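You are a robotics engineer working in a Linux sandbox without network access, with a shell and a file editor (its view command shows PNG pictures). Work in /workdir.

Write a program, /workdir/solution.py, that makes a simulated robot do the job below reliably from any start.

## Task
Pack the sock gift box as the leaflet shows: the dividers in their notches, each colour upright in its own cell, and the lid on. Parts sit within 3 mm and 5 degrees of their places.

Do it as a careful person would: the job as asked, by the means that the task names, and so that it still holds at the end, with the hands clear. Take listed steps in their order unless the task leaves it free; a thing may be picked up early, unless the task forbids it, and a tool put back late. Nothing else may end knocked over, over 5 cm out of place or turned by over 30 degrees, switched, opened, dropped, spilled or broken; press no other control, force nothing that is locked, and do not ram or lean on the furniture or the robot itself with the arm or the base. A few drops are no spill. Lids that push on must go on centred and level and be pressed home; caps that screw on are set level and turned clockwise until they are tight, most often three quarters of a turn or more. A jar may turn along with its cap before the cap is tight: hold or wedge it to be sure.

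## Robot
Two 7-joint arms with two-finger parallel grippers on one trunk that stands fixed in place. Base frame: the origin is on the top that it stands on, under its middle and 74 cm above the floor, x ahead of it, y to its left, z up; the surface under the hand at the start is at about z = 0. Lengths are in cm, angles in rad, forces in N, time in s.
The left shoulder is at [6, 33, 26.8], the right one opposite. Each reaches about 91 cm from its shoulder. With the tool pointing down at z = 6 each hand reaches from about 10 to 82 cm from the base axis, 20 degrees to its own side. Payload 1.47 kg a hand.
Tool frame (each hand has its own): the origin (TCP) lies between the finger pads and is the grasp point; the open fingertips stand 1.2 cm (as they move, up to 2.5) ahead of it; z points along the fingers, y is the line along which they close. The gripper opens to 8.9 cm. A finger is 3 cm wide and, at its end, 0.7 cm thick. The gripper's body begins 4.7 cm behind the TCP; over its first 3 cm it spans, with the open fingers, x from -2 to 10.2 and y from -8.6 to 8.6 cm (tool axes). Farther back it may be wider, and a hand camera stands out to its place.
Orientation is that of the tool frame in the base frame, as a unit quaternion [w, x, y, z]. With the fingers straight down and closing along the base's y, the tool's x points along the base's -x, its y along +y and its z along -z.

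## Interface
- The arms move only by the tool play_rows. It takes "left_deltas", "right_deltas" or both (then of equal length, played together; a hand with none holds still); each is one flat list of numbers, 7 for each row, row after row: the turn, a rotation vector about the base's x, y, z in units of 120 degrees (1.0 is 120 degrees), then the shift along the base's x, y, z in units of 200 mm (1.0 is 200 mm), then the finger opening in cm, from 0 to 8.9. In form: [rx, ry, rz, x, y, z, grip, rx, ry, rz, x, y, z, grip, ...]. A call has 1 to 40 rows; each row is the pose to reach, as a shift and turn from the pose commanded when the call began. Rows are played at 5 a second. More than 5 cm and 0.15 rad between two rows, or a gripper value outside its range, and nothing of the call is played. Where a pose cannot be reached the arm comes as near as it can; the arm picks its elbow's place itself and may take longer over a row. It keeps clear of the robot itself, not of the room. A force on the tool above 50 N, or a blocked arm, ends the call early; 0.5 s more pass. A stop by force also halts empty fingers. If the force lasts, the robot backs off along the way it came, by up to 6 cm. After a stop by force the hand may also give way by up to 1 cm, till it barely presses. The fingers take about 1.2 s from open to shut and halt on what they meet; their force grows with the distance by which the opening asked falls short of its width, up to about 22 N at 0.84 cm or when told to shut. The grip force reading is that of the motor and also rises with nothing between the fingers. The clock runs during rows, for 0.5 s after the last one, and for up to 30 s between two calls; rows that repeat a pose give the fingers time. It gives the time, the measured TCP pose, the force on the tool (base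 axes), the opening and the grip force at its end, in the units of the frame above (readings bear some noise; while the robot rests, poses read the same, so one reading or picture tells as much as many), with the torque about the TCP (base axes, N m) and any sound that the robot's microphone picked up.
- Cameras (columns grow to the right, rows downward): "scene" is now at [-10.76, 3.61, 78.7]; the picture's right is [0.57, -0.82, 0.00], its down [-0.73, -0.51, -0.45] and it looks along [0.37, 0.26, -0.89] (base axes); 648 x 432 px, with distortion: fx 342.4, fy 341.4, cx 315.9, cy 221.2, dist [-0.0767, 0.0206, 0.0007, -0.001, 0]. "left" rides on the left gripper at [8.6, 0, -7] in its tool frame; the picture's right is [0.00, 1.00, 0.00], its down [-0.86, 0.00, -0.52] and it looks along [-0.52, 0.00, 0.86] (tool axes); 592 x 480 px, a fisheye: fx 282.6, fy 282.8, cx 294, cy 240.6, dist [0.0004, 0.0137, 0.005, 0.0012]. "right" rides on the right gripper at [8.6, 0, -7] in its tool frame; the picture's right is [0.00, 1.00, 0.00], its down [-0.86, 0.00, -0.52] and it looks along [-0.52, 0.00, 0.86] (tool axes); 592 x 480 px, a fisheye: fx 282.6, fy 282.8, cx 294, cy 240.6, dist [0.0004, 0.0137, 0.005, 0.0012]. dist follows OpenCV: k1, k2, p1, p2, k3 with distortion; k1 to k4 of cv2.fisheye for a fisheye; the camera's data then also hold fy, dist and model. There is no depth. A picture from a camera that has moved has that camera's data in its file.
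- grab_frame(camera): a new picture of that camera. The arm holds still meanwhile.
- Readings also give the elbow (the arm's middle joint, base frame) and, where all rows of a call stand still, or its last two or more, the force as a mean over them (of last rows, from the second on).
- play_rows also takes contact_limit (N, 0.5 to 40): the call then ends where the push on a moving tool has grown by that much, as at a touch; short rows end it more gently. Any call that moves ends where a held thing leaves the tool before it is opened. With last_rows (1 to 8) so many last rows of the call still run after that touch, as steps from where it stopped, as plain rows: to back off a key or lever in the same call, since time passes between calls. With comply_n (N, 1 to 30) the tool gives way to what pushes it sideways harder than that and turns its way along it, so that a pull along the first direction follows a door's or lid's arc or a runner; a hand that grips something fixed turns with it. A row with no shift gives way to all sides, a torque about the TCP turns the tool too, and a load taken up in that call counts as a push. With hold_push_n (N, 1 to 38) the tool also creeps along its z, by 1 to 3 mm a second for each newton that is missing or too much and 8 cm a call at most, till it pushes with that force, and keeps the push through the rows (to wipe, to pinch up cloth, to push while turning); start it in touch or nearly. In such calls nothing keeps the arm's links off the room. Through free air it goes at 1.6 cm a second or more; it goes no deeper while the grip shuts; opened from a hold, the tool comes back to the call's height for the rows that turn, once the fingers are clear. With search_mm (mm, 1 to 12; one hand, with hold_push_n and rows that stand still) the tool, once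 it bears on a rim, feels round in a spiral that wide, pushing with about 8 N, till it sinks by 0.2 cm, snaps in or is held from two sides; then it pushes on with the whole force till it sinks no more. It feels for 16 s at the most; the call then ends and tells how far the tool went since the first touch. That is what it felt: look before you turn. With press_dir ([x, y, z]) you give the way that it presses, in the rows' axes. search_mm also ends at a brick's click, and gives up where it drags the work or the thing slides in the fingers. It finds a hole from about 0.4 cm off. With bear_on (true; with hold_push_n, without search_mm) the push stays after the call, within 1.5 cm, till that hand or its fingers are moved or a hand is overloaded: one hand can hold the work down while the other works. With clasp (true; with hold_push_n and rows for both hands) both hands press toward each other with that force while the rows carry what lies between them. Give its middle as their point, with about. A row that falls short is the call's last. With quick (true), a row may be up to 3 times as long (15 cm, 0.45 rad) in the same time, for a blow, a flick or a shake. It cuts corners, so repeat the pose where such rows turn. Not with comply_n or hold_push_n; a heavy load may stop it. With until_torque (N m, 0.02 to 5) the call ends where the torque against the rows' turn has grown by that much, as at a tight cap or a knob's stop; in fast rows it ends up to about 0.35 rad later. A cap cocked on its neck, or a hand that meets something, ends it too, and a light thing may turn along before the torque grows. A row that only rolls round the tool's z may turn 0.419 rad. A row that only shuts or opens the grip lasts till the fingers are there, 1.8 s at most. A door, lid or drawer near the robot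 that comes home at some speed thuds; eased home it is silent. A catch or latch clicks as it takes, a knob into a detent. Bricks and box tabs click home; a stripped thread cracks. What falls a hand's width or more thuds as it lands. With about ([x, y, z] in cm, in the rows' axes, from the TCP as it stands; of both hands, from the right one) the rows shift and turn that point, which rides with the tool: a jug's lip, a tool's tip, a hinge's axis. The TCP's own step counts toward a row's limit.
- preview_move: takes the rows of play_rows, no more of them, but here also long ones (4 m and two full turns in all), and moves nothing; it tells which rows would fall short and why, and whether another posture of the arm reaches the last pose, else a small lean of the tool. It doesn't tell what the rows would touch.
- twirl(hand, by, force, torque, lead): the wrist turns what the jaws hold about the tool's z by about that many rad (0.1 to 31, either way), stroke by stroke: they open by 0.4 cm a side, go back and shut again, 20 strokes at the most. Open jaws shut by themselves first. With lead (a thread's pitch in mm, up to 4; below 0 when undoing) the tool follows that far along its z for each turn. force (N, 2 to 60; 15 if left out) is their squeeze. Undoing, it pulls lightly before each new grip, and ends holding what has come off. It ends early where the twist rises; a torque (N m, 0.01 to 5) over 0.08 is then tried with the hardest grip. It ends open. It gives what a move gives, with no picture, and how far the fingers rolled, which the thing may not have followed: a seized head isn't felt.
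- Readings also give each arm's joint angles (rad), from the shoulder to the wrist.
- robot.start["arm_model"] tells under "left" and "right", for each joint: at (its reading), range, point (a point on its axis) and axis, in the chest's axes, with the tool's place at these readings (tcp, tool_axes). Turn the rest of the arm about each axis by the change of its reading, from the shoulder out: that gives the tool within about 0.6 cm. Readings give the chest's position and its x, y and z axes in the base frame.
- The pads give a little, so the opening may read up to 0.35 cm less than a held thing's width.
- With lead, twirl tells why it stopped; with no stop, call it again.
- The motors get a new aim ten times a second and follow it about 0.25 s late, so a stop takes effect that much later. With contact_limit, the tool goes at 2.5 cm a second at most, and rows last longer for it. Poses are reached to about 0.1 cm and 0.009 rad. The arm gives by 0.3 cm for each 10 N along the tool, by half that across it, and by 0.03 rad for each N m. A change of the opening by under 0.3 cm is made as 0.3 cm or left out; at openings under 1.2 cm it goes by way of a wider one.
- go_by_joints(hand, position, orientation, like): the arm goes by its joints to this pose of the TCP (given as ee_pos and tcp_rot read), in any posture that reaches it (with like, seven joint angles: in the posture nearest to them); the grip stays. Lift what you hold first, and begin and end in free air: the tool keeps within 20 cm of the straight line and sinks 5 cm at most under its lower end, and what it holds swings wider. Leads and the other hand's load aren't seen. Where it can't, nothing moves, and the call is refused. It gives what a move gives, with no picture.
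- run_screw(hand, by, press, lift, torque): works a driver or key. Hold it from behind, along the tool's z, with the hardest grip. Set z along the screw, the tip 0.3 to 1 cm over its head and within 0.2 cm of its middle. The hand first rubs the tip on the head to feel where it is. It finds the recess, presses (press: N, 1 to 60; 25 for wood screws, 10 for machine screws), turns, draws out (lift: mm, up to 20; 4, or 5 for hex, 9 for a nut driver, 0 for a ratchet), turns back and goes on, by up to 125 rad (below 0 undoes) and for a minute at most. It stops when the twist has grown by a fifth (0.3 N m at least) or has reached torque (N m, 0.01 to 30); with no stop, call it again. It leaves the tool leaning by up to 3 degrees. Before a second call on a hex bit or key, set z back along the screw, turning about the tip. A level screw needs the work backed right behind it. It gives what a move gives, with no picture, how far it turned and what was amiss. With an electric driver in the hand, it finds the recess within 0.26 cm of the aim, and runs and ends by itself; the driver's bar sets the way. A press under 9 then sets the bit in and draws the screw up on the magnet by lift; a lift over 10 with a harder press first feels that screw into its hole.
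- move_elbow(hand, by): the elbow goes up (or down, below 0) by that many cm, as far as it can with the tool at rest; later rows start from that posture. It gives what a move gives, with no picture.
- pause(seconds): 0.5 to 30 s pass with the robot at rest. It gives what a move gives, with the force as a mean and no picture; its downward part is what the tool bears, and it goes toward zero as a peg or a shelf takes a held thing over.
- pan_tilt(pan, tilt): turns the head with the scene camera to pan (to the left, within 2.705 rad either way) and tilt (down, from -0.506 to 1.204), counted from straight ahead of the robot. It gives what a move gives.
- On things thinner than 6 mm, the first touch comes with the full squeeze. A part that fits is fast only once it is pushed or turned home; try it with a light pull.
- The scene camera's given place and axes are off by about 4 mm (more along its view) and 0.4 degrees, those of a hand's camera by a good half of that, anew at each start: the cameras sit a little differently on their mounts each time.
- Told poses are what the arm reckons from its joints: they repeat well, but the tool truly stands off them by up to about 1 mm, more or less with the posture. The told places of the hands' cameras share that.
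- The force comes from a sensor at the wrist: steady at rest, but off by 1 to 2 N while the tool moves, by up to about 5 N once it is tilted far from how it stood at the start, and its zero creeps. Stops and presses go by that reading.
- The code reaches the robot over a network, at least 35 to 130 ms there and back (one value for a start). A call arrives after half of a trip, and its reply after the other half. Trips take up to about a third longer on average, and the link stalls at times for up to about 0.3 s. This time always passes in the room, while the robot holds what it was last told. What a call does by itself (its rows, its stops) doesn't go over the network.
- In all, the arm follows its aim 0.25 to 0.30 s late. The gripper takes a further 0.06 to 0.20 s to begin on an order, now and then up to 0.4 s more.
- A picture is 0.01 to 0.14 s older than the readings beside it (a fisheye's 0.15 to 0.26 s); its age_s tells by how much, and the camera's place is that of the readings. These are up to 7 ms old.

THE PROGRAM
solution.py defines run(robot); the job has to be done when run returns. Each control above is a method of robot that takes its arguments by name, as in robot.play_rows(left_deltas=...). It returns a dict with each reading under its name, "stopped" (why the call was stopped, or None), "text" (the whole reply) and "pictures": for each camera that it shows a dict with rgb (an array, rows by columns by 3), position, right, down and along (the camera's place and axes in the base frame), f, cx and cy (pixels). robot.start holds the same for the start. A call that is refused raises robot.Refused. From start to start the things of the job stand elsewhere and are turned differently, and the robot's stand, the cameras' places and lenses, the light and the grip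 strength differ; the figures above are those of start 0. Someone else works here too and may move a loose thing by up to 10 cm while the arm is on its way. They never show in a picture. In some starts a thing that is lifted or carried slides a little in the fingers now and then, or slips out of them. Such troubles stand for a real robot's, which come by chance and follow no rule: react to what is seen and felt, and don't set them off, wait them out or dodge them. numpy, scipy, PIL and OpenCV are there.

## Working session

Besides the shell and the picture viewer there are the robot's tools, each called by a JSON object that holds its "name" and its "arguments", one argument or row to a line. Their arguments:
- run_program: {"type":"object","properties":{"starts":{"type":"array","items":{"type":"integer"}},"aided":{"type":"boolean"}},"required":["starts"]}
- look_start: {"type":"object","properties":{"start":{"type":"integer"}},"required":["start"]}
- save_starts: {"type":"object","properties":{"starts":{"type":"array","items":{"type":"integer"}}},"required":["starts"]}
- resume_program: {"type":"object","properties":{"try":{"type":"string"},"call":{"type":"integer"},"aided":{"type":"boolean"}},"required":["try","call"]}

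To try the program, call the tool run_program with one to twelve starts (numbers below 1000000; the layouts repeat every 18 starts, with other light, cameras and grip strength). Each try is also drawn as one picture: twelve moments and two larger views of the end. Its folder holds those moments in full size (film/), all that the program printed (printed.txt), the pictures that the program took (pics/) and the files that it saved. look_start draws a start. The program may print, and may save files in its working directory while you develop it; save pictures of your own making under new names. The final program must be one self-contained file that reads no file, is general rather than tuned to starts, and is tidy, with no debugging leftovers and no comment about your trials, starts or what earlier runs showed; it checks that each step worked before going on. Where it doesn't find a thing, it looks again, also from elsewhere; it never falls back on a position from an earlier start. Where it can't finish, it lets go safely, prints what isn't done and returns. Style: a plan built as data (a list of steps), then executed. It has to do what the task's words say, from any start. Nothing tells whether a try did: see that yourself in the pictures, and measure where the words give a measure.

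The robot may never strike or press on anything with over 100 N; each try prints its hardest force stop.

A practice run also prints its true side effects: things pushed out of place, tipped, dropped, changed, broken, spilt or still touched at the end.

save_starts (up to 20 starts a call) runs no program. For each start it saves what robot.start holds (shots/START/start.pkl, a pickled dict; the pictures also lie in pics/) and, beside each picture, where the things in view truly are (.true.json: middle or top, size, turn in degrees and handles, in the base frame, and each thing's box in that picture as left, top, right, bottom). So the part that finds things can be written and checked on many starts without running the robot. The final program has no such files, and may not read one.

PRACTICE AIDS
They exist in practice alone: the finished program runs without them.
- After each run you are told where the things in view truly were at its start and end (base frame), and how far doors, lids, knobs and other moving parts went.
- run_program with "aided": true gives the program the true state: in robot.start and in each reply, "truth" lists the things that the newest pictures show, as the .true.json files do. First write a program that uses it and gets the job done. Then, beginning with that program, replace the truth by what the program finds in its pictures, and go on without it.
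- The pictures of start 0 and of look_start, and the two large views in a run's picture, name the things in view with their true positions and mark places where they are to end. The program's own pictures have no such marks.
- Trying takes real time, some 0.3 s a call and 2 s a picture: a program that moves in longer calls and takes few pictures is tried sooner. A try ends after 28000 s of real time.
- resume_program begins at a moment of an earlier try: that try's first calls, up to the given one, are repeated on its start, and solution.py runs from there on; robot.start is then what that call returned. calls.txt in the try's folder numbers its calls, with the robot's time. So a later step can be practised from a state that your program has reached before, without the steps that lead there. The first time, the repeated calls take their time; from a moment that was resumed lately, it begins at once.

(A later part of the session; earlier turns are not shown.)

```bash
cd /workdir && cat src/c_parts.py
```

```text
# --------------------------------------------------------------- the parts (cm)
# Each part's frame lies in the middle of its underside, x along its length. The box's y points away from the robot.
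# A shape is (half length, half width, rounding, height); a solid is a pose with a shape.

PITCH, FLOOR, SHOULDER, RIM = 5.8, 0.4, 3.0, 4.4    # cell spacing; heights of the floor, the red wall and the liner
BOX_SHAPE = (12.25, 6.45, 0, RIM)
WORK_AREA = ((28, 20), (26, 56))                    # middle and half size of the table in front of the robot
HALF_TURNS = [flat(0, 0), flat(0, 0, 0, np.pi)]
LEANS = (0, 0.26, -0.26)
SLIDES = [(0, 0, down, 0, tilt, 0) for down in (0, 0.45) for tilt in (0, 0.09, -0.09)]    # in the tool's frame

# Colours relative to the table: middle and spread of View.tone.
TONES = {
    "red": ((0.85, -0.23, -0.45), (0.28, 0.16, 0.9)),
    "orange": ((0.43, 0.5, -0.1), (0.16, 0.22, 0.8)),
    "yellow": ((-0.06, 0.8, 0.0), (0.11, 0.3, 0.8)),
    "green": ((-0.72, 0.22, -0.3), (0.3, 0.25, 1.0)),
    "white": ((-0.21, -0.18, 0.5), (0.1, 0.11, 0.7)),
    "blue": ((-0.52, -0.72, -0.3), (0.25, 0.3, 1.0)),
    "pink": ((0.24, -0.39, 0.25), (0.18, 0.16, 0.8)),
    "purple": ((0.12, -0.84, -0.35), (0.22, 0.28, 1.0)),
    "liner": ((0.03, 0.4, 0.45), (0.14, 0.2, 0.45)),
    "floor": ((0.92, -0.13, -0.15), (0.25, 0.18, 0.8)),
    "ribbon": ((0.02, 0.6, 0.4), (0.11, 0.24, 0.5)),
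    "card": ((-0.16, -0.1, 0.6), (0.1, 0.13, 0.6)),
}

RIM_OUTLINE = np.concatenate(
    [strip([c - 2.3, s * 5.85, RIM], [c + 2.3, s * 5.85, RIM], 0.4) for s in (1, -1) for c in (-8.7, -2.9, 2.9, 8.7)] +
    [strip([s * 11.65, c - 2.3, RIM], [s * 11.65, c + 2.3, RIM], 0.4) for s in (1, -1) for c in (-2.9, 2.9)])


def clearance(points, solids):
    """Distance of each point from the nearest solid, negative inside it."""
    distance = np.full(points.shape[:-1], np.inf)
    for T, (half_u, half_v, rounding, height) in solids:
        u, v, w = np.moveaxis(place(inverse(T), points), -1, 0)
        beside = off_rectangle(u, v, half_u, half_v) - rounding
        distance = np.minimum(distance, off_rectangle(np.maximum(beside + 50, 0), w - height / 2, 50, height / 2))
    return distance


def free_of(solids, area, step):
    """Which places of an area, as View.from_above lays it out, those solids leave free."""
    return clearance(level_grid(1, *area, step), solids) > 0.5


def level_change(T, x):
    return T @ flat(x[0], x[1], 0, x[2])


def nearest_turn(T, yaw):
    """T, or T turned half round: whichever is nearer to that yaw."""
    return T @ HALF_TURNS[int(abs(wrap(yaw_of(T) - yaw)) > np.pi / 2)]


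def fit_box(view, guess):
    """The box's pose from its liner's rim, or None."""
    rim = Evidence(view, view.rgb[..., 1], lambda x: (place(level_change(guess, x), RIM_OUTLINE) + x[3] * Z, view.camera()))
    x = fit([rim], [1, 1, 0.1, 0.03])
    hits = rim.hits(x)
    ends = np.abs(RIM_OUTLINE[:, 0, 0]) > 11.2
    if hits.sum() < max(50, 0.35 * rim.inside.sum()) or min(hits[ends].sum(), hits[~ends].sum()) < 10:
        return None
    return level_change(guess, x)


def find_box(view, area=WORK_AREA):
    def pattern(u, v):
        d = off_rectangle(u, v, 11.65, 5.85)
        return share(np.abs(d) < 0.4) - share(np.abs(d - 1.6) < 0.4), 0.3 * (share(d < -1) - share(np.abs(d - 2.5) < 0.5))

    gold = view.like("liner") * view.rgb[..., 1]
    layers = thin_lines(view, gold, RIM, area, 0.4), view.from_above(view.like("floor"), RIM, *area, 0.4)
    score, dx, dy, yaw = search(layers, pattern, 16.5, 0.4, np.radians(np.arange(-180, 0, 2.5)))
    return fit_box(view, flat(area[0][0] + dx, area[0][1] + dy, 0, yaw)) if score > 0.25 else None


class Part:
    """Something to pack: `seat` is its place in the box, `pose` where it was last seen, if that is known.

    Each kind gives its shape, its `width` between the fingers, the openings to take it and to `release` it,
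    the height of its underside over the seat for the last look (`approach`), the `turns` that leave it the same,
    the `nudges` to try where it does not go in, and its `grips` as (cost, tool pose in its own frame)."""

    turns = HALF_TURNS

    def __init__(self, name, seat):
        self.name, self.seat, self.pose, self.packed = name, seat, None, False
        self.sample = None

    def in_hand(self, views, guess, tool):
        """Its pose between the fingers, where it may have slid since it was taken, or None."""
        found, support = align(self.edges, views, guess, tool, [0.5, 0.03, 0.5, 0, 0.1, 0.005], SLIDES)
        note("    support %.2f" % support)
        return found if support > 0.4 else None


class Divider(Part):
    HEIGHT, RACK_FLOOR = 3.8, 1.2
    width, opening, release, approach = 0.3, 2.2, 2.0, 4.6
    nudges = [(0.12, 0), (-0.12, 0), (0.25, 0), (-0.25, 0), (0, 0.1), (0, -0.1)]

    def __init__(self, name, seat, length):
        super().__init__(name, seat)
        self.length, self.shape = length, (length / 2, 0.15, 0, self.HEIGHT)
        # A short one is held off its middle, where it crosses the long one.
        offsets = {0: 0.2, -2: 0, 2: 0.5, -4: 0.5, 4: 0.8} if length > 3 * PITCH else {2.9: 0, 3.7: 0.3, -2.9: 1, -3.7: 1.2}
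        self.grips = [(cost + 4 * abs(lean), turn @ tool_down(offset, 0, 4.2, 0, lean))
                      for turn in self.turns for offset, cost in offsets.items() for lean in LEANS]

    def edges(self, view, T):
        """The top edge without the long one's notches, and the edges that bound it in this view."""
        eye, h, half = place(inverse(T), view.position()), self.HEIGHT, self.length / 2
        side = 0.15 * np.sign(eye[1])
        outline = [strip([c - 2.4, 0, h], [c + 2.4, 0, h], 0.3, 0.25) for c in np.arange(3 - half, half - 2, PITCH)]
        if abs(eye[1]) > 3:
            outline.append(edge([-half, side, 0], [half, side, 0], -Z, 0.25))
        for s in (1, -1):
            y, z = (-side, 0) if s * eye[0] > half else (side, h)
            outline.append(edge([s * half, -0.08, z], [s * half, 0.08, z], s * X, 0.019))
            if abs(eye[1]) > 3:
                outline.append(edge([s * half, y, 0.2], [s * half, y, h - 0.3], s * X, 0.25))
        return np.concatenate(outline), 2 * (view.rgb[..., 2] / 2) ** 1.75

    def refine(self, view, guess):
        """Its pose near the guess, at that height and tilt, or None."""
        def top(view, T):
            outline, field = self.edges(view, T)
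            return outline[(outline[:, 0, 2] == self.HEIGHT) | (np.abs(outline[:, 0, 1]) < 0.1)], view.rgb[..., 1]

        found, support = align(top, [view], guess, guess, [0.5, 0.5, 0, 0, 0, 0.05])
        return found if support > 0.55 else None

    def find(self, view, taken, area):
        """A divider of this length that stands in the rack, clear of the solids `taken`."""
        def pattern(u, v):
            on, beside = np.exp(-(v / 0.3) ** 2), np.abs(np.abs(v) - 1.2) < 0.25
            along, beyond = np.abs(u) < self.length / 2, np.abs(np.abs(u) - self.length / 2 - 1.7) < 1.3
            return [share(on * along) - 0.7 * share(beside & along) - 0.9 * share(on * beyond)]

        lines = thin_lines(view, view.like("card") * view.rgb[..., 1], self.RACK_FLOOR + self.HEIGHT, area, 0.33)
        yaws = np.radians(np.arange(-180, 0, 50 / self.length))
        score, dx, dy, yaw = search([lines * free_of(taken, area, 0.33)], pattern, self.length / 2 + 3.2, 0.33, yaws)
        return self.refine(view, flat(area[0][0] + dx, area[0][1] + dy, self.RACK_FLOOR, yaw)) if score > 0.35 else None


class Roll(Part):
    """A sock roll, named by its colour. It is measured by the spiral on its top."""

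    RADIUS, HEIGHT = 2.4, 6.2
    TOP = np.array([p for p in level_grid(HEIGHT, (0, 0), (2, 2), 0.16).reshape(-1, 3) if np.hypot(p[0], p[1]) < 1.75])
    SPIRAL = np.exp(1j * (2 * np.pi * np.hypot(TOP[:, 0], TOP[:, 1]) / 0.59 - np.arctan2(TOP[:, 1], TOP[:, 0])))
    shape, width, opening, release, approach = (0, 0, RADIUS, HEIGHT), 4.8, 7.2, 5.7, 7.0
    nudges = [(0.3, 0), (-0.3, 0), (0, 0.3), (0, -0.3)]
    turns = [flat(0, 0, 0, angle) for angle in np.radians(np.arange(0, 360, 15))]
    grips = [(4 * abs(lean), turn @ tool_down(0, 0, 6.5, 0, lean)) for turn in turns for lean in LEANS]

    def spiral_match(self, view, poses):
        seen = view.at(view.relief, place_all(poses, self.TOP))
        seen -= seen.mean(1, keepdims=True)
        return np.abs(seen @ self.SPIRAL) / np.sqrt(len(self.SPIRAL) / 2 * (seen ** 2 + 1e-5).sum(1))

    def refine(self, view, guess):
        """Its pose near the guess, at that height and tilt, or None."""
        found, score = sweep(lambda poses: self.spiral_match(view, poses), guess, guess,
                             (2.4, 2.4, 0, 0, 0, 0), (0.12, 0.12, 1, 1, 1, 1))
        colour = view.at(view.like(self.name), place(found, self.TOP)).mean()
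        note("    spiral", round(score, 2), round(colour, 2))
        return found if score > 0.5 and colour > 0.25 else None

    def find(self, view, taken, area):
        """Where its colour shows as a disc, clear of the solids `taken`."""
        def pattern(u, v):
            return [share(np.hypot(u, v) < 2.1) - share(np.abs(np.hypot(u, v) - 3.3) < 0.5)]

        seen = view.from_above(view.like(self.name), self.HEIGHT, *area, 0.25)
        score, dx, dy, _ = search([seen * free_of(taken, area, 0.25)], pattern, 4, 0.25, [0])
        guess = flat(area[0][0] + dx, area[0][1] + dy)
        if score < 0.3:
            return None
        return self.refine(view, guess) if view.on_hand else guess

    def in_hand(self, views, guess, tool):
        """Matches its top and its paper band with the picture from before it was taken."""
        before, stood = self.sample
        eye = place(inverse(stood), before.position())
        side = np.array([(self.RADIUS * np.cos(a), self.RADIUS * np.sin(a), z) for z in np.arange(1.2, 4.7, 0.12)
                         for a in np.arctan2(eye[1], eye[0]) + np.linspace(-0.6, 0.6, 5)])

        def looks(view, poses):
            return view.at(view.relief, place_all(poses, self.TOP))[..., None], view.at(view.tone, place_all(poses, side))[..., :2]

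        sight = pose(place(guess, self.HEIGHT * Z))
        across = unit(np.cross(tool[:3, 1], sight[:3, 3] - views[0].position()))
        sight[:3, :3] = np.column_stack([across, tool[:3, 1], np.cross(across, tool[:3, 1])])
        reference = looks(before, stood[None])
        found, score = sweep(lambda poses: sum(map(likeness, looks(views[0], poses), reference)) / 2, guess, sight,
                             (1.2, 0, 1.05, 0, 0.24, 0), (0.1, 1, 0.15, 1, 0.03, 1))
        note("    match", round(score, 2))
        return found if score > 0.55 else None


class Lid(Part):
    """The clear lid. It is measured by its ribbon and held by its bow."""

    TOP = 4.4
    shape, width, opening, release, approach = (12.2, 6.4, 0, TOP), 4.0, 7.0, 6.5, 4.4
    nudges = [(0.2, 0), (-0.2, 0), (0, 0.2), (0, -0.2)]
    grips = [(0, turn @ tool_down(0, 0, 6.9, np.pi / 2)) for turn in HALF_TURNS]

    def edges(self, view, T):
        z = self.TOP
        outline = [piece for s in (1, -1) for piece in (
            strip([s * 3.2, 0, z], [s * 11.8, 0, z], 1.2), edge([s * 12.25, -0.45, z], [s * 12.25, 0.45, z], s * X, 0.08),
            strip([0, s * 2.8, z], [0, s * 6.1, z], 1.2, 0.2), edge([-0.45, s * 6.45, z], [0.45, s * 6.45, z], s * Y, 0.08))]
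        return np.concatenate(outline), view.rgb[..., 1] - view.rgb[..., 2]

    def refine(self, view, guess):
        """Its pose near the guess, at that height and tilt, or None."""
        found, support = align(self.edges, [view], guess, guess, [1, 1, 0.03, 0, 0, 0.1])
        return found if support > 0.45 else None

    def find(self, view, taken, area):
        def pattern(u, v):
            d = np.minimum(off_rectangle(u, v, 12, 0), off_rectangle(u, v, 0, 6.2))
            away = np.hypot(u, v) > 3.5
            return [0.8 * share(d < 0.55) + 0.2 * share(np.hypot(u, v) < 1.8) - share(away & (np.abs(d - 1.5) < 0.4))]

        gold = view.from_above(view.like("ribbon"), self.TOP, *area, 0.4)
        score, dx, dy, yaw = search([gold], pattern, 14.5, 0.4, np.radians(np.arange(-180, 0, 3)))
        return self.refine(view, flat(area[0][0] + dx, area[0][1] + dy, 0, yaw)) if score > 0.3 else None
```

```bash
cd /workdir && cat src/d_arm.py src/z_dev.py
```

```text
# ------------------------------------------------------------------ the arms


class Trouble(Exception):
    """Something did not go as planned; the step looks afresh and tries again."""


class Slipped(Trouble):
    """What the hand held has left it."""


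class Arm:
    """One arm. It moves in polar coordinates round its own base, so that the wrist never has to wind past its stop.

    `reach` is the range of the wrist's distance from the base, `twist` the middle of the range of the hand's
    heading, counted from the direction in which the arm points."""

    def __init__(self, robot, name, reach, twist, rest):
        self.robot, self.name, self.reach, self.twist = robot, name, reach, twist
        self.base = np.add(robot.start["arm_model"][name]["point"][0], robot.start["chest position"])[:2]
        self.rest = self.from_polar([*rest, twist, 0, 0])
        self.eye = Eye()
        self.read(robot.start)
        self.aim, self.opening, self.holding, self.rest_joints = self.tool, WIDE, None, None

    def read(self, reply):
        w, x, y, z = reply[self.name + "_tcp_rot"]
        self.tool = pose(reply[self.name + "_ee_pos"], Rotation.from_quat([x, y, z, w]).as_rotvec())
        self.width, self.joints = reply[self.name + "_grip_width"], reply[self.name + "_joint angles"]

    def polar(self, tool):
        """Distance, direction, height, heading from that direction, and lean about two axes."""
        dx, dy = tool[:2, 3] - self.base
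        direction = np.arctan2(dy, dx)
        turn = tool @ inverse(tool_down(0, 0, 0))
        heading = np.arctan2(turn[1, 0] - turn[0, 1], turn[0, 0] + turn[1, 1])
        lean = turn_of(flat(0, 0, 0, -heading) @ turn)[:2]
        return np.array([np.hypot(dx, dy), direction, tool[2, 3], self.twist + wrap(heading - direction - self.twist), *lean])

    def from_polar(self, p):
        x, y = self.base + p[0] * np.array([np.cos(p[1]), np.sin(p[1])])
        return flat(x, y, p[2], p[1] + p[3]) @ pose(turn=(p[4], p[5], 0)) @ tool_down(0, 0, 0)

    def strain(self, tool):
        """How awkward a pose is for the arm: 0 if easy, infinite if out of reach."""
        distance = np.linalg.norm(place(tool, -WRIST * Z)[:2] - self.base)
        spare = min(distance - self.reach[0], self.reach[1] - distance)
        wound = abs(self.polar(tool)[3] - self.twist)
        if spare < 0 or wound > 2.9:
            return np.inf
        return max(0, 1 - spare / 3) + max(0, wound - 2.2)

    def path(self, targets, step, turn):
        """Poses from the present aim through the targets, at most `step` cm and `turn` rad apart."""
        poses, a = [], self.polar(self.aim)
        for b in map(self.polar, targets):
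            d = b - a
            length = np.linalg.norm([d[0], d[1] * max(a[0], b[0]), d[2]])
            angle = np.hypot(d[1] + d[3], np.hypot(d[4], d[5])) + abs(d[1] + d[3]) * np.hypot(d[4], d[5]) / 4
            count = int(np.ceil(max(length / step, angle / turn, 1)))
            poses += [self.from_polar(a + d * k / count) for k in range(1, count + 1)]
            a = b
        return poses

    def rows(self, poses):
        values = [[*turn_of(T @ inverse(self.aim)) / np.radians(120), *(T[:3, 3] - self.aim[:3, 3]) / 20, self.opening]
                  for T in poses]
        return {self.name + "_deltas": np.ravel(values).tolist()}

    def reaches(self, *targets):
        """Whether the robot itself reckons that it can pass through these poses."""
        reply = self.robot.preview_move(**self.rows(self.path(targets, 25, 0.9)))
        return "fall short" not in reply["text"]

    def move(self, *targets, step=3.5, touch=None):
        """Moves through the targets and comes to rest; with `touch` (N) only until it meets something.
        Tells whether it arrived."""
        poses = self.path(targets, step, 0.12)
        poses += poses[-1:] * 2
        while poses:
            count = 40 if all(apart(T, self.aim)[1] < 2.8 for T in poses[:40]) else 23
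            part, poses = poses[:count], poses[count:]
            reply = self.robot.play_rows(**self.rows(part), **({"contact_limit": touch} if touch else {}))
            self.read(reply)
            if self.holding and ("left the tool" in (reply["stopped"] or "") or self.width < self.holding.width - 0.2):
                self.aim = self.tool
                raise Slipped(f"the {self.holding.name} slipped from the fingers")
            if reply["stopped"] or any("out of reach" in key for key in reply):
                row = min(part, key=lambda T: apart(T, self.tool)[0])
                on_line = touch and apart(row, self.tool)[0] < 0.5
                self.aim = raised(row, self.tool[2, 3] - row[2, 3]) if on_line else self.tool
                return False
            self.aim = part[-1]
        if len(targets) > 1:
            self.aim = between(self.aim, self.tool, 0.25)
        return True

    def over(self, target, height):
        """The way to a pose: up to that height, across, and down."""
        return [raised(T, max(0, height - T[2, 3])) for T in (self.aim, target)] + [target]

    def travel(self, target, height=CLEAR):
        if not self.move(*self.over(target, height)):
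            raise Trouble(f"the {self.name} arm was stopped on its way")

    def set_opening(self, opening):
        self.opening, self.holding = opening, None
        self.move(self.aim)

    def take_posture(self, target, joints):
        x, y, z, w = Rotation.from_matrix(target[:3, :3]).as_quat()
        self.read(self.robot.go_by_joints(hand=self.name, position=target[:3, 3].tolist(),
                                          orientation=[float(v) for v in (w, x, y, z)], like=joints))
        self.aim = target if apart(target, self.tool)[0] < 0.3 else self.tool

    def go_to_rest(self):
        """Out of the way. The elbow drifts as the arm works, so it also takes its first posture again."""
        if apart(self.aim, self.rest)[0] > 1:
            self.travel(self.rest)
        if np.abs(np.subtract(self.joints, self.rest_joints)).max() > 0.3:
            self.take_posture(self.rest, self.rest_joints)

    def look(self):
        picture = self.robot.grab_frame(camera=self.name)["pictures"][self.name]
        return View(picture, self.eye, [place(self.tool, piece) for piece in finger_pieces(self.width)])


# ---- development only
import pickle as _pickle, time as _time
class _Note:
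    r = None; lines = []
    def __call__(s, *a):
        if s.r is not None: s.lines.append(' '.join([str(len(s.r._log) - 1)] + [str(x).replace('array', '').replace('np.float64', '') for x in a]))
    def eyes(s, p): _pickle.dump({c: (e.mount, e.table) for c, e in dict(left=p.left.eye, right=p.right.eye, scene=p.eye).items()}, open('eyes.pkl', 'wb'))
    def preview(s, arm, a, b): s('  preview fails', arm.name, arm.polar(a), arm.polar(b), s.r._log[-1][2]['text'][22:150])
    def truth(s, part, P):
        c = place(P, [0, 0, dict(Divider=1.9, Roll=3.1, Lid=3.2)[type(part).__name__]])
        L = [t for l in s.r._log[-3:] if isinstance(l[2], dict) for t in l[2].get('truth', []) if part.name in t['name']]
        if not L: return ''
        t = min(L[::-1], key=lambda t: np.linalg.norm(c - t['centre']))
        return f"err {c - t['centre']} tilt {t['tilt']} vs {np.degrees(tilt_of(P)):.1f}"
    def in_hand(s, part, arm, P, G):
        D = inverse(arm.tool) @ P @ inverse(G); a = np.degrees(turn_of(D)[1])
        s('  SLID' if abs(a) > 1.5 or abs(D[2, 3]) > .25 else '  in hand', D[:3, 3], '%.1f' % a, s.truth(part, P))
    def check(s, part, seat, P):
        s('  check', None if P is None else ((inverse(seat) @ P)[:3, 3], s.truth(part, P)))
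    def slip(s, p, arm, part):
        x, y, z = arm.tool[:3, 3]; s('SLIP', part.name, arm.name, arm.tool[:3, 3], 'from', part.pose[:3, 3])
        arm.set_opening(0); r, az = arm.polar(arm.tool)[:2]; r = np.clip(r, arm.reach[0] + 5, arm.reach[1] - 5)
        for h, tw in (20, -2.1), (20, 0), (20, 2.1):
            arm.travel(arm.from_polar([r, az, h, arm.twist + tw, 0, 0])); arm.look()
        s('  lies', [(t['centre'], t['yaw'], t['tilt']) for t in s.r.truth if part.name in t['name']])
note = _Note()
class _Logged:
    def __init__(s, robot):
        s._r, s.start, s.Refused, s._log = robot, robot.start, robot.Refused, []
        s.truth = {}
        if 'arm_model' not in s.start:
            s.start = dict(robot.pause(seconds=0.5), arm_model={h: dict(point=[[6, y, -26.8]]) for h, y in (('left', 33), ('right', -33))})
        s._note('start', {}, s.start)
    def _note(s, name, kw, rep):
        s._log.append((name, kw, {k: ({c: {a: b for a, b in p.items() if a != 'rgb'} for c, p in v.items()} if k == 'pictures' else v) for k, v in rep.items()}))
        if rep.get('truth'): s.truth = rep['truth']
    def __getattr__(s, name):
        def call(**kw):
            try:
                rep = getattr(s._r, name)(**kw)
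            except s.Refused as e:
                s._log.append((name, kw, str(e))); raise
            s._note(name, kw, rep)
            return rep
        return call
_run = run
def run(robot):
    np.set_printoptions(precision=2, suppress=True, linewidth=200)
    note.r = r = _Logged(robot); note.lines = []
    try:
        _run(r)
    finally:
        _pickle.dump(r._log, open('log.pkl', 'wb')); open('notes.txt', 'w').write('\n'.join(note.lines) + '\n')
        print('cpu %.0f' % _time.process_time())
```

```bash
cd /workdir && cat src/e_pack.py
```

```text
# ------------------------------------------------------------------- packing


class Way:
    """How a part is to be moved: by which arm, with which grip, and where to (`spot`, or else its seat), turned how."""

    def __init__(self, cost, arm, grip, turn, spot):
        self.cost, self.arm, self.grip, self.turn, self.spot = cost, arm, grip, turn, spot


class Packer:
    def __init__(self, robot, parts):
        self.robot, self.parts, self.box, self.eye = robot, parts, None, Eye()
        self.left = Arm(robot, "left", (13, 49), np.radians(-25), (30, np.radians(80), 22))
        self.right = Arm(robot, "right", (24, 69), -np.pi, (32, np.radians(-15), 28))
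        self.arms = self.left, self.right
        self.fixtures = [(flat(*arm.base), (0, 0, 6, 40)) for arm in self.arms] + [(flat(0, 0), (0, 0, 4, 80))]

    # Getting ready

    def prepare(self):
        """Brings both arms into their working postures, finds the box and learns how the hand cameras sit."""
        for arm in self.arms:
            arm.move(raised(arm.aim, max(0, 33 - arm.aim[2, 3])))
        self.right.take_posture(self.right.rest, [-0.26, -0.3, 0, 2.2, 0, 1.3, 0])
        self.left.take_posture(tool_down(12, 68, 33), [-1.4, -0.3, 0, 2.2, 0, 1.3, 1.7])
        self.left.take_posture(self.left.rest, [-1.4, 0, 0, 2.4, 2.8, -0.9, 0])    # wrist turned over, to reach close in
        for arm in self.arms:
            arm.rest_joints = arm.joints
        self.robot.pan_tilt(pan=0.4, tilt=1.1)
        self.box = find_box(self.overview())
        if self.box is None:
            self.left.travel(tool_down(30, 30, 22))
            self.box = find_box(self.left.look())
        self.box = nearest_turn(self.box, -np.pi / 2)
        for arm in self.right, self.left:
            self.calibrate(arm)
        note.eyes(self)
        self.survey()

    def calibrate(self, arm):
        """Looks at the box from four sides, and finds the seat of the camera that makes the pictures agree."""
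        self.make_way(arm)
        distance, direction = arm.polar(self.box)[:2]
        distance, views = np.clip(distance, arm.reach[0] + 7, arm.reach[1] - 7), []
        for height, twist in (13, -1.4), (21, 0), (13, 0), (13, 1.4):
            arm.travel(arm.from_polar([distance, direction, height, arm.twist + twist, 0, 0]), 13)
            views.append(arm.look())
            self.see_box(views[-1])
        rims = [Evidence(view, view.rgb[..., 1],
                         lambda x, view=view: (place(level_change(self.box, x), RIM_OUTLINE), view.camera(x[3:])))
                for view in views]
        x = fit(rims, [1, 1, 0.1, 0.3, 0.3, 0.3, 0.005, 0.005, 0.005], (10, 7, 4, 2, 2))
        note("calibrated", arm.name, x * 10, [int(e.hits(x).sum()) for e in rims])
        arm.eye.mount, self.box = x[3:], level_change(self.box, x)

    def make_way(self, working=None):
        for arm in self.arms:
            if arm is not working:
                arm.go_to_rest()

    # Looking

    def overview(self):
        self.make_way()
        return View(self.robot.grab_frame(camera="scene")["pictures"]["scene"], self.eye)

    def see_box(self, view):
        found = fit_box(view, self.box)
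        if found is None:
            found = find_box(view, (self.box[:2, 3], (26, 26)))
        if found is None:
            raise Trouble("the box is not in sight")
        if apart(found, self.box)[0] > 1.5: note("BOX MOVED", self.box[:2, 3], found[:2, 3])
        self.box = nearest_turn(found, -np.pi / 2)

    def taken(self, part):
        """Where that part need not be sought."""
        lids = [other for other in self.parts if isinstance(other, Lid) and other is not part and other.pose is not None]
        return [(self.box, BOX_SHAPE)] + [(lid.pose, lid.shape) for lid in lids] + self.fixtures

    def survey(self):
        """Notes roughly where the lid and the loose rolls are now."""
        view = self.overview()
        box = fit_box(view, self.box)
        box = find_box(view) if box is None else box
        if box is not None and apart(box, self.box)[0] > 2:
            note("BOX MOVED (scene)", self.box[:2, 3], box[:2, 3])
            self.box = nearest_turn(box, -np.pi / 2)
        for part in reversed(self.parts):
            if not part.packed and not isinstance(part, Divider):
                found = part.find(view, self.taken(part), WORK_AREA)
                if found is not None and (part.pose is None or apart(found, part.pose)[0] > 2):
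                    if part.pose is not None: note("MOVED (scene)", part.name, part.pose[:2, 3], found[:2, 3])
                    part.pose = found

    def locate(self, part):
        if part.pose is not None and clearance(raised(part.pose, 1)[None, :3, 3], [(self.box, BOX_SHAPE)])[0] < 0:
            return
        if not isinstance(part, Divider):
            self.survey()
        for k, lookout in enumerate(LOOKOUTS):
            if part.pose is not None:
                return
            if k:
                self.make_way(self.left)
            self.left.travel(lookout)
            part.pose = part.find(self.left.look(), self.taken(part), WORK_AREA)
        if part.pose is None:
            raise Trouble(f"the {part.name} was not found")

    def post_watcher(self, part):
        """The right hand's camera watches a divider from the side, since the left one sees it only edge on."""
        x, y = (self.box @ part.seat)[:2, 3]
        post = tool_down(x + 7, y - 21.5, 16, np.pi)
        if apart(post, self.right.aim)[0] > 1.5:
            self.right.opening = 0
            self.right.travel(post)

    def views_of_seat(self, arm, part):
        """Pictures of the part's seat, the first by that arm, all brought to agree on where the box is."""
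        views = [arm.look()]
        self.see_box(views[0])
        if isinstance(part, Divider):
            self.post_watcher(part)
            views.append(self.right.look())
            box = fit_box(views[1], self.box)
            if box is not None:
                views[1].told = self.box @ inverse(box) @ views[1].told
        return views

    # Choosing a way

    def solids(self, part):
        """What the hand has to keep clear of while it moves that part."""
        solids = self.fixtures + ([(self.box, BOX_SHAPE)] if isinstance(part, Roll) else [])
        for other in self.parts:
            if other.packed and not isinstance(other, Divider):
                solids = solids + [(self.box @ other.seat, other.shape)]
            elif not other.packed and other is not part and other.pose is not None:
                solids = solids + [(other.pose, other.shape)]
        return solids

    @staticmethod
    def cost(arm, tool, opening, solids):
        """How awkward and tight a pose is. The leaflet and the cartons stand beyond the work, so ahead counts too."""
        strain = arm.strain(tool)
        if strain == np.inf:
            return strain
        body = place(tool, HAND_BODY)
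        gap, room = clearance(place(tool, np.vstack(finger_pieces(opening))), solids).min(), clearance(body, solids).min()
        if min(gap, room) < 0:
            return np.inf
        return strain + 3 * max(0, 0.8 - gap) + 0.3 * max(0, 3 - room) + 0.4 * max(0, body[:, 0].max() - 43)

    def goal(self, part, way):
        return (self.box @ part.seat if way.spot is None else way.spot) @ way.turn

    def opening_for(self, part):
        in_box = clearance(raised(part.pose, 1)[None, :3, 3], [(self.box, BOX_SHAPE)])[0] < 0
        return part.release if in_box else part.opening

    def ways(self, part, arm, spot):
        solids, ways = self.solids(part), []
        picks = [(cost + self.cost(arm, part.pose @ grip, self.opening_for(part), solids), grip) for cost, grip in part.grips]
        for cost, grip in sorted(picks, key=lambda pick: pick[0])[:30]:
            for turn in part.turns if cost < np.inf else ():
                way = Way(cost, arm, grip, turn, spot)
                end = self.goal(part, way) @ grip
                way.cost += self.cost(arm, end, part.release, solids) + 0.1 * abs(arm.polar(part.pose @ grip) - arm.polar(end))[3]
                if way.cost < np.inf:
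                    ways.append(way)
        return sorted(ways, key=lambda way: way.cost)

    def free_spot(self, part):
        """The roomiest place on the table that both arms reach."""
        places = np.array([(x, y, 1) for x in range(16, 41, 2) for y in range(-8, 16, 2)
                           if np.linalg.norm((x, y) - self.left.base) < 42])
        room = np.minimum(clearance(places, self.solids(part) + [(self.box, BOX_SHAPE)]), 9)
        return flat(*places[np.argmax(room - 0.02 * np.linalg.norm(places - part.pose[:3, 3], axis=1)), :2])

    def choose(self, part):
        """The easiest way to the seat that an arm can go; failing that, to a spot from where the other can go on."""
        arms = self.arms if isinstance(part, Roll) else [self.left]
        for spot in [None, self.free_spot(part)] if isinstance(part, Roll) else [None]:
            for ways in sorted(filter(None, (self.ways(part, arm, spot) for arm in arms)), key=lambda ways: ways[0].cost):
                for way in ways[:48:8]:
                    start, end = part.pose @ way.grip, self.goal(part, way) @ way.grip
                    if way.arm.reaches(*way.arm.over(start, CLEAR), raised(start, 8), raised(end, 8), end):
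                        note(part.name, way.arm.name, "cost %.1f" % way.cost, "relay" if spot is not None else "")
                        return way
                    note.preview(way.arm, start, end)
        raise Trouble(f"no arm reaches the {part.name} and its place")

    # Moving a part

    def pick(self, part, way):
        """Takes the part and lifts it. Gives its pose in the tool's frame."""
        arm, planned = way.arm, part.pose
        arm.opening = self.opening_for(part)
        arm.travel(raised(planned @ way.grip, 6), 13)
        view = arm.look()
        part.pose = part.refine(view, planned)
        if part.pose is None:
            part.pose = part.find(view, self.taken(part), (planned[:2, 3], (22, 22)))
        if part.pose is None or apart(part.pose, planned)[0] > 3:
            raise Trouble(f"the {part.name} is not where it was")
        part.pose = min((part.pose @ turn for turn in part.turns), key=lambda T: apart(T, planned)[1])
        arm.move(raised(part.pose @ way.grip, 5))
        if not arm.move(part.pose @ way.grip, step=0.5, touch=6):
            raise Trouble(f"the fingers met something on the way to the {part.name}")
        view = arm.look()
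        stood = part.refine(view, part.pose)
        if stood is None or apart(stood, part.pose)[0] > 0.25: note("  at grip", None if stood is None else (inverse(part.pose) @ stood)[:3, 3])
        if stood is None or apart(stood, part.pose)[0] > 0.6:
            raise Trouble(f"the {part.name} is not between the fingers")
        part.sample, held = (view, stood), inverse(arm.tool) @ stood
        arm.set_opening(0)
        if abs(arm.width - part.width) > 0.2:
            raise Trouble(f"the grip on the {part.name} is {arm.width} cm wide")
        arm.holding = part
        if not arm.move(raised(arm.aim, 1.5), raised(arm.aim, 7.8), step=1):
            raise Trouble(f"the {part.name} could not be lifted")
        return inverse(way.grip) if isinstance(part, Divider) else pose((0, -held[1, 3], 0)) @ held

    def measure(self, part, way, taken_at):
        """The held part's pose in the tool's frame, seen together with the box."""
        arm = way.arm
        found = part.in_hand(self.views_of_seat(arm, part), arm.tool @ taken_at, arm.tool)
        if found is None:
            note("  IN HAND: none")
            return taken_at
        note.in_hand(part, arm, found, taken_at)
        return inverse(arm.tool) @ found

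    def put(self, part, way, taken_at):
        arm, held = way.arm, taken_at
        for _ in range(4):
            end = self.goal(part, way) @ inverse(held)
            far = apart(raised(end, part.approach), arm.aim)[0] > 3
            arm.travel(raised(end, part.approach), end[2, 3] + 7.4 if far else 0)
            if way.spot is not None:
                break
            held = self.measure(part, way, taken_at)
            shift, turn = apart(self.goal(part, way) @ inverse(held), end)
            if shift < 0.5 and turn < 0.03:
                break
        arm.move(raised(self.goal(part, way) @ inverse(held), RIM + 0.4 - part.seat[2, 3]), step=0.6, touch=5)
        for nudge in [(0, 0)] + part.nudges:
            end = self.goal(part, way) @ flat(*nudge) @ inverse(held)
            if any(nudge):
                arm.move(raised(arm.aim, 0.3), raised(end, arm.aim[2, 3] + 0.3 - end[2, 3]), step=0.3)
            for push in 4, 7:
                arm.move(raised(end, -0.35), step=0.18, touch=push)
                short = arm.tool[2, 3] - end[2, 3]
                if short < 0.2:
                    break
                note("  STOPPED %.2f" % short, nudge, push)
            if short < 0.2 or way.spot is not None:
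                break
            held = self.measure(part, way, taken_at)
        part.pose = arm.tool @ held
        arm.set_opening(part.release)
        arm.move(raised(arm.aim, 7), step=1.2)

    def check(self, part, arm):
        views = self.views_of_seat(arm, part)
        seat = self.box @ part.seat
        if isinstance(part, Divider):
            found, support = align(part.edges, views, seat, seat, [0.3, 0.1, 0.3, 0, 0.05, 0.01], SLIDES[:3])
            note("    support %.2f" % support)
        else:
            found = part.refine(views[0], seat)
        note.check(part, seat, found)
        part.pose = found
        part.packed = found is not None and apart(found, seat)[0] < 0.22

    def pack(self, part):
        for _ in range(5):
            try:
                if isinstance(part, Divider):
                    self.post_watcher(part)
                self.locate(part)
                way = self.choose(part)
                self.put(part, way, self.pick(part, way))
                if way.spot is None:
                    self.check(part, way.arm)
            except Trouble as trouble:
                note("TROUBLE", trouble)
                for arm in self.arms:
                    if isinstance(trouble, Slipped) and arm.holding:
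                        note.slip(self, arm, part)
                        part.pose = None
                    if arm.holding or arm.aim[2, 3] < 12:
                        arm.set_opening(part.release)
                        arm.move(raised(arm.aim, max(0, 17 - arm.aim[2, 3])))
            if part.packed:
                return True
        return False


LOOKOUTS = [tool_down(24, 54, 21), tool_down(24, 56, 21, np.pi / 2), tool_down(34, 50, 21), tool_down(30, 25, 21)]
ROWS = {0.5: ("red", "orange", "yellow", "green"), -0.5: ("white", "blue", "pink", "purple")}


def run(robot):
    parts = [Divider("long divider", flat(0, 0, FLOOR), 23.5)]
    parts += [Divider("short divider", flat(x * PITCH, 0, FLOOR, np.pi / 2), 11.9) for x in (1, 0, -1)]
    parts += [Roll(colour, flat((k - 1.5) * PITCH, y * PITCH, FLOOR)) for y, row in ROWS.items() for k, colour in enumerate(row)]
    parts += [Lid("lid", flat(0, 0, SHOULDER))]
    packer = Packer(robot, parts)
    packer.prepare()
    for part in parts:
        if not packer.pack(part):
            note("FAILED", part.name)
            part.pose = None
    packer.overview()
```

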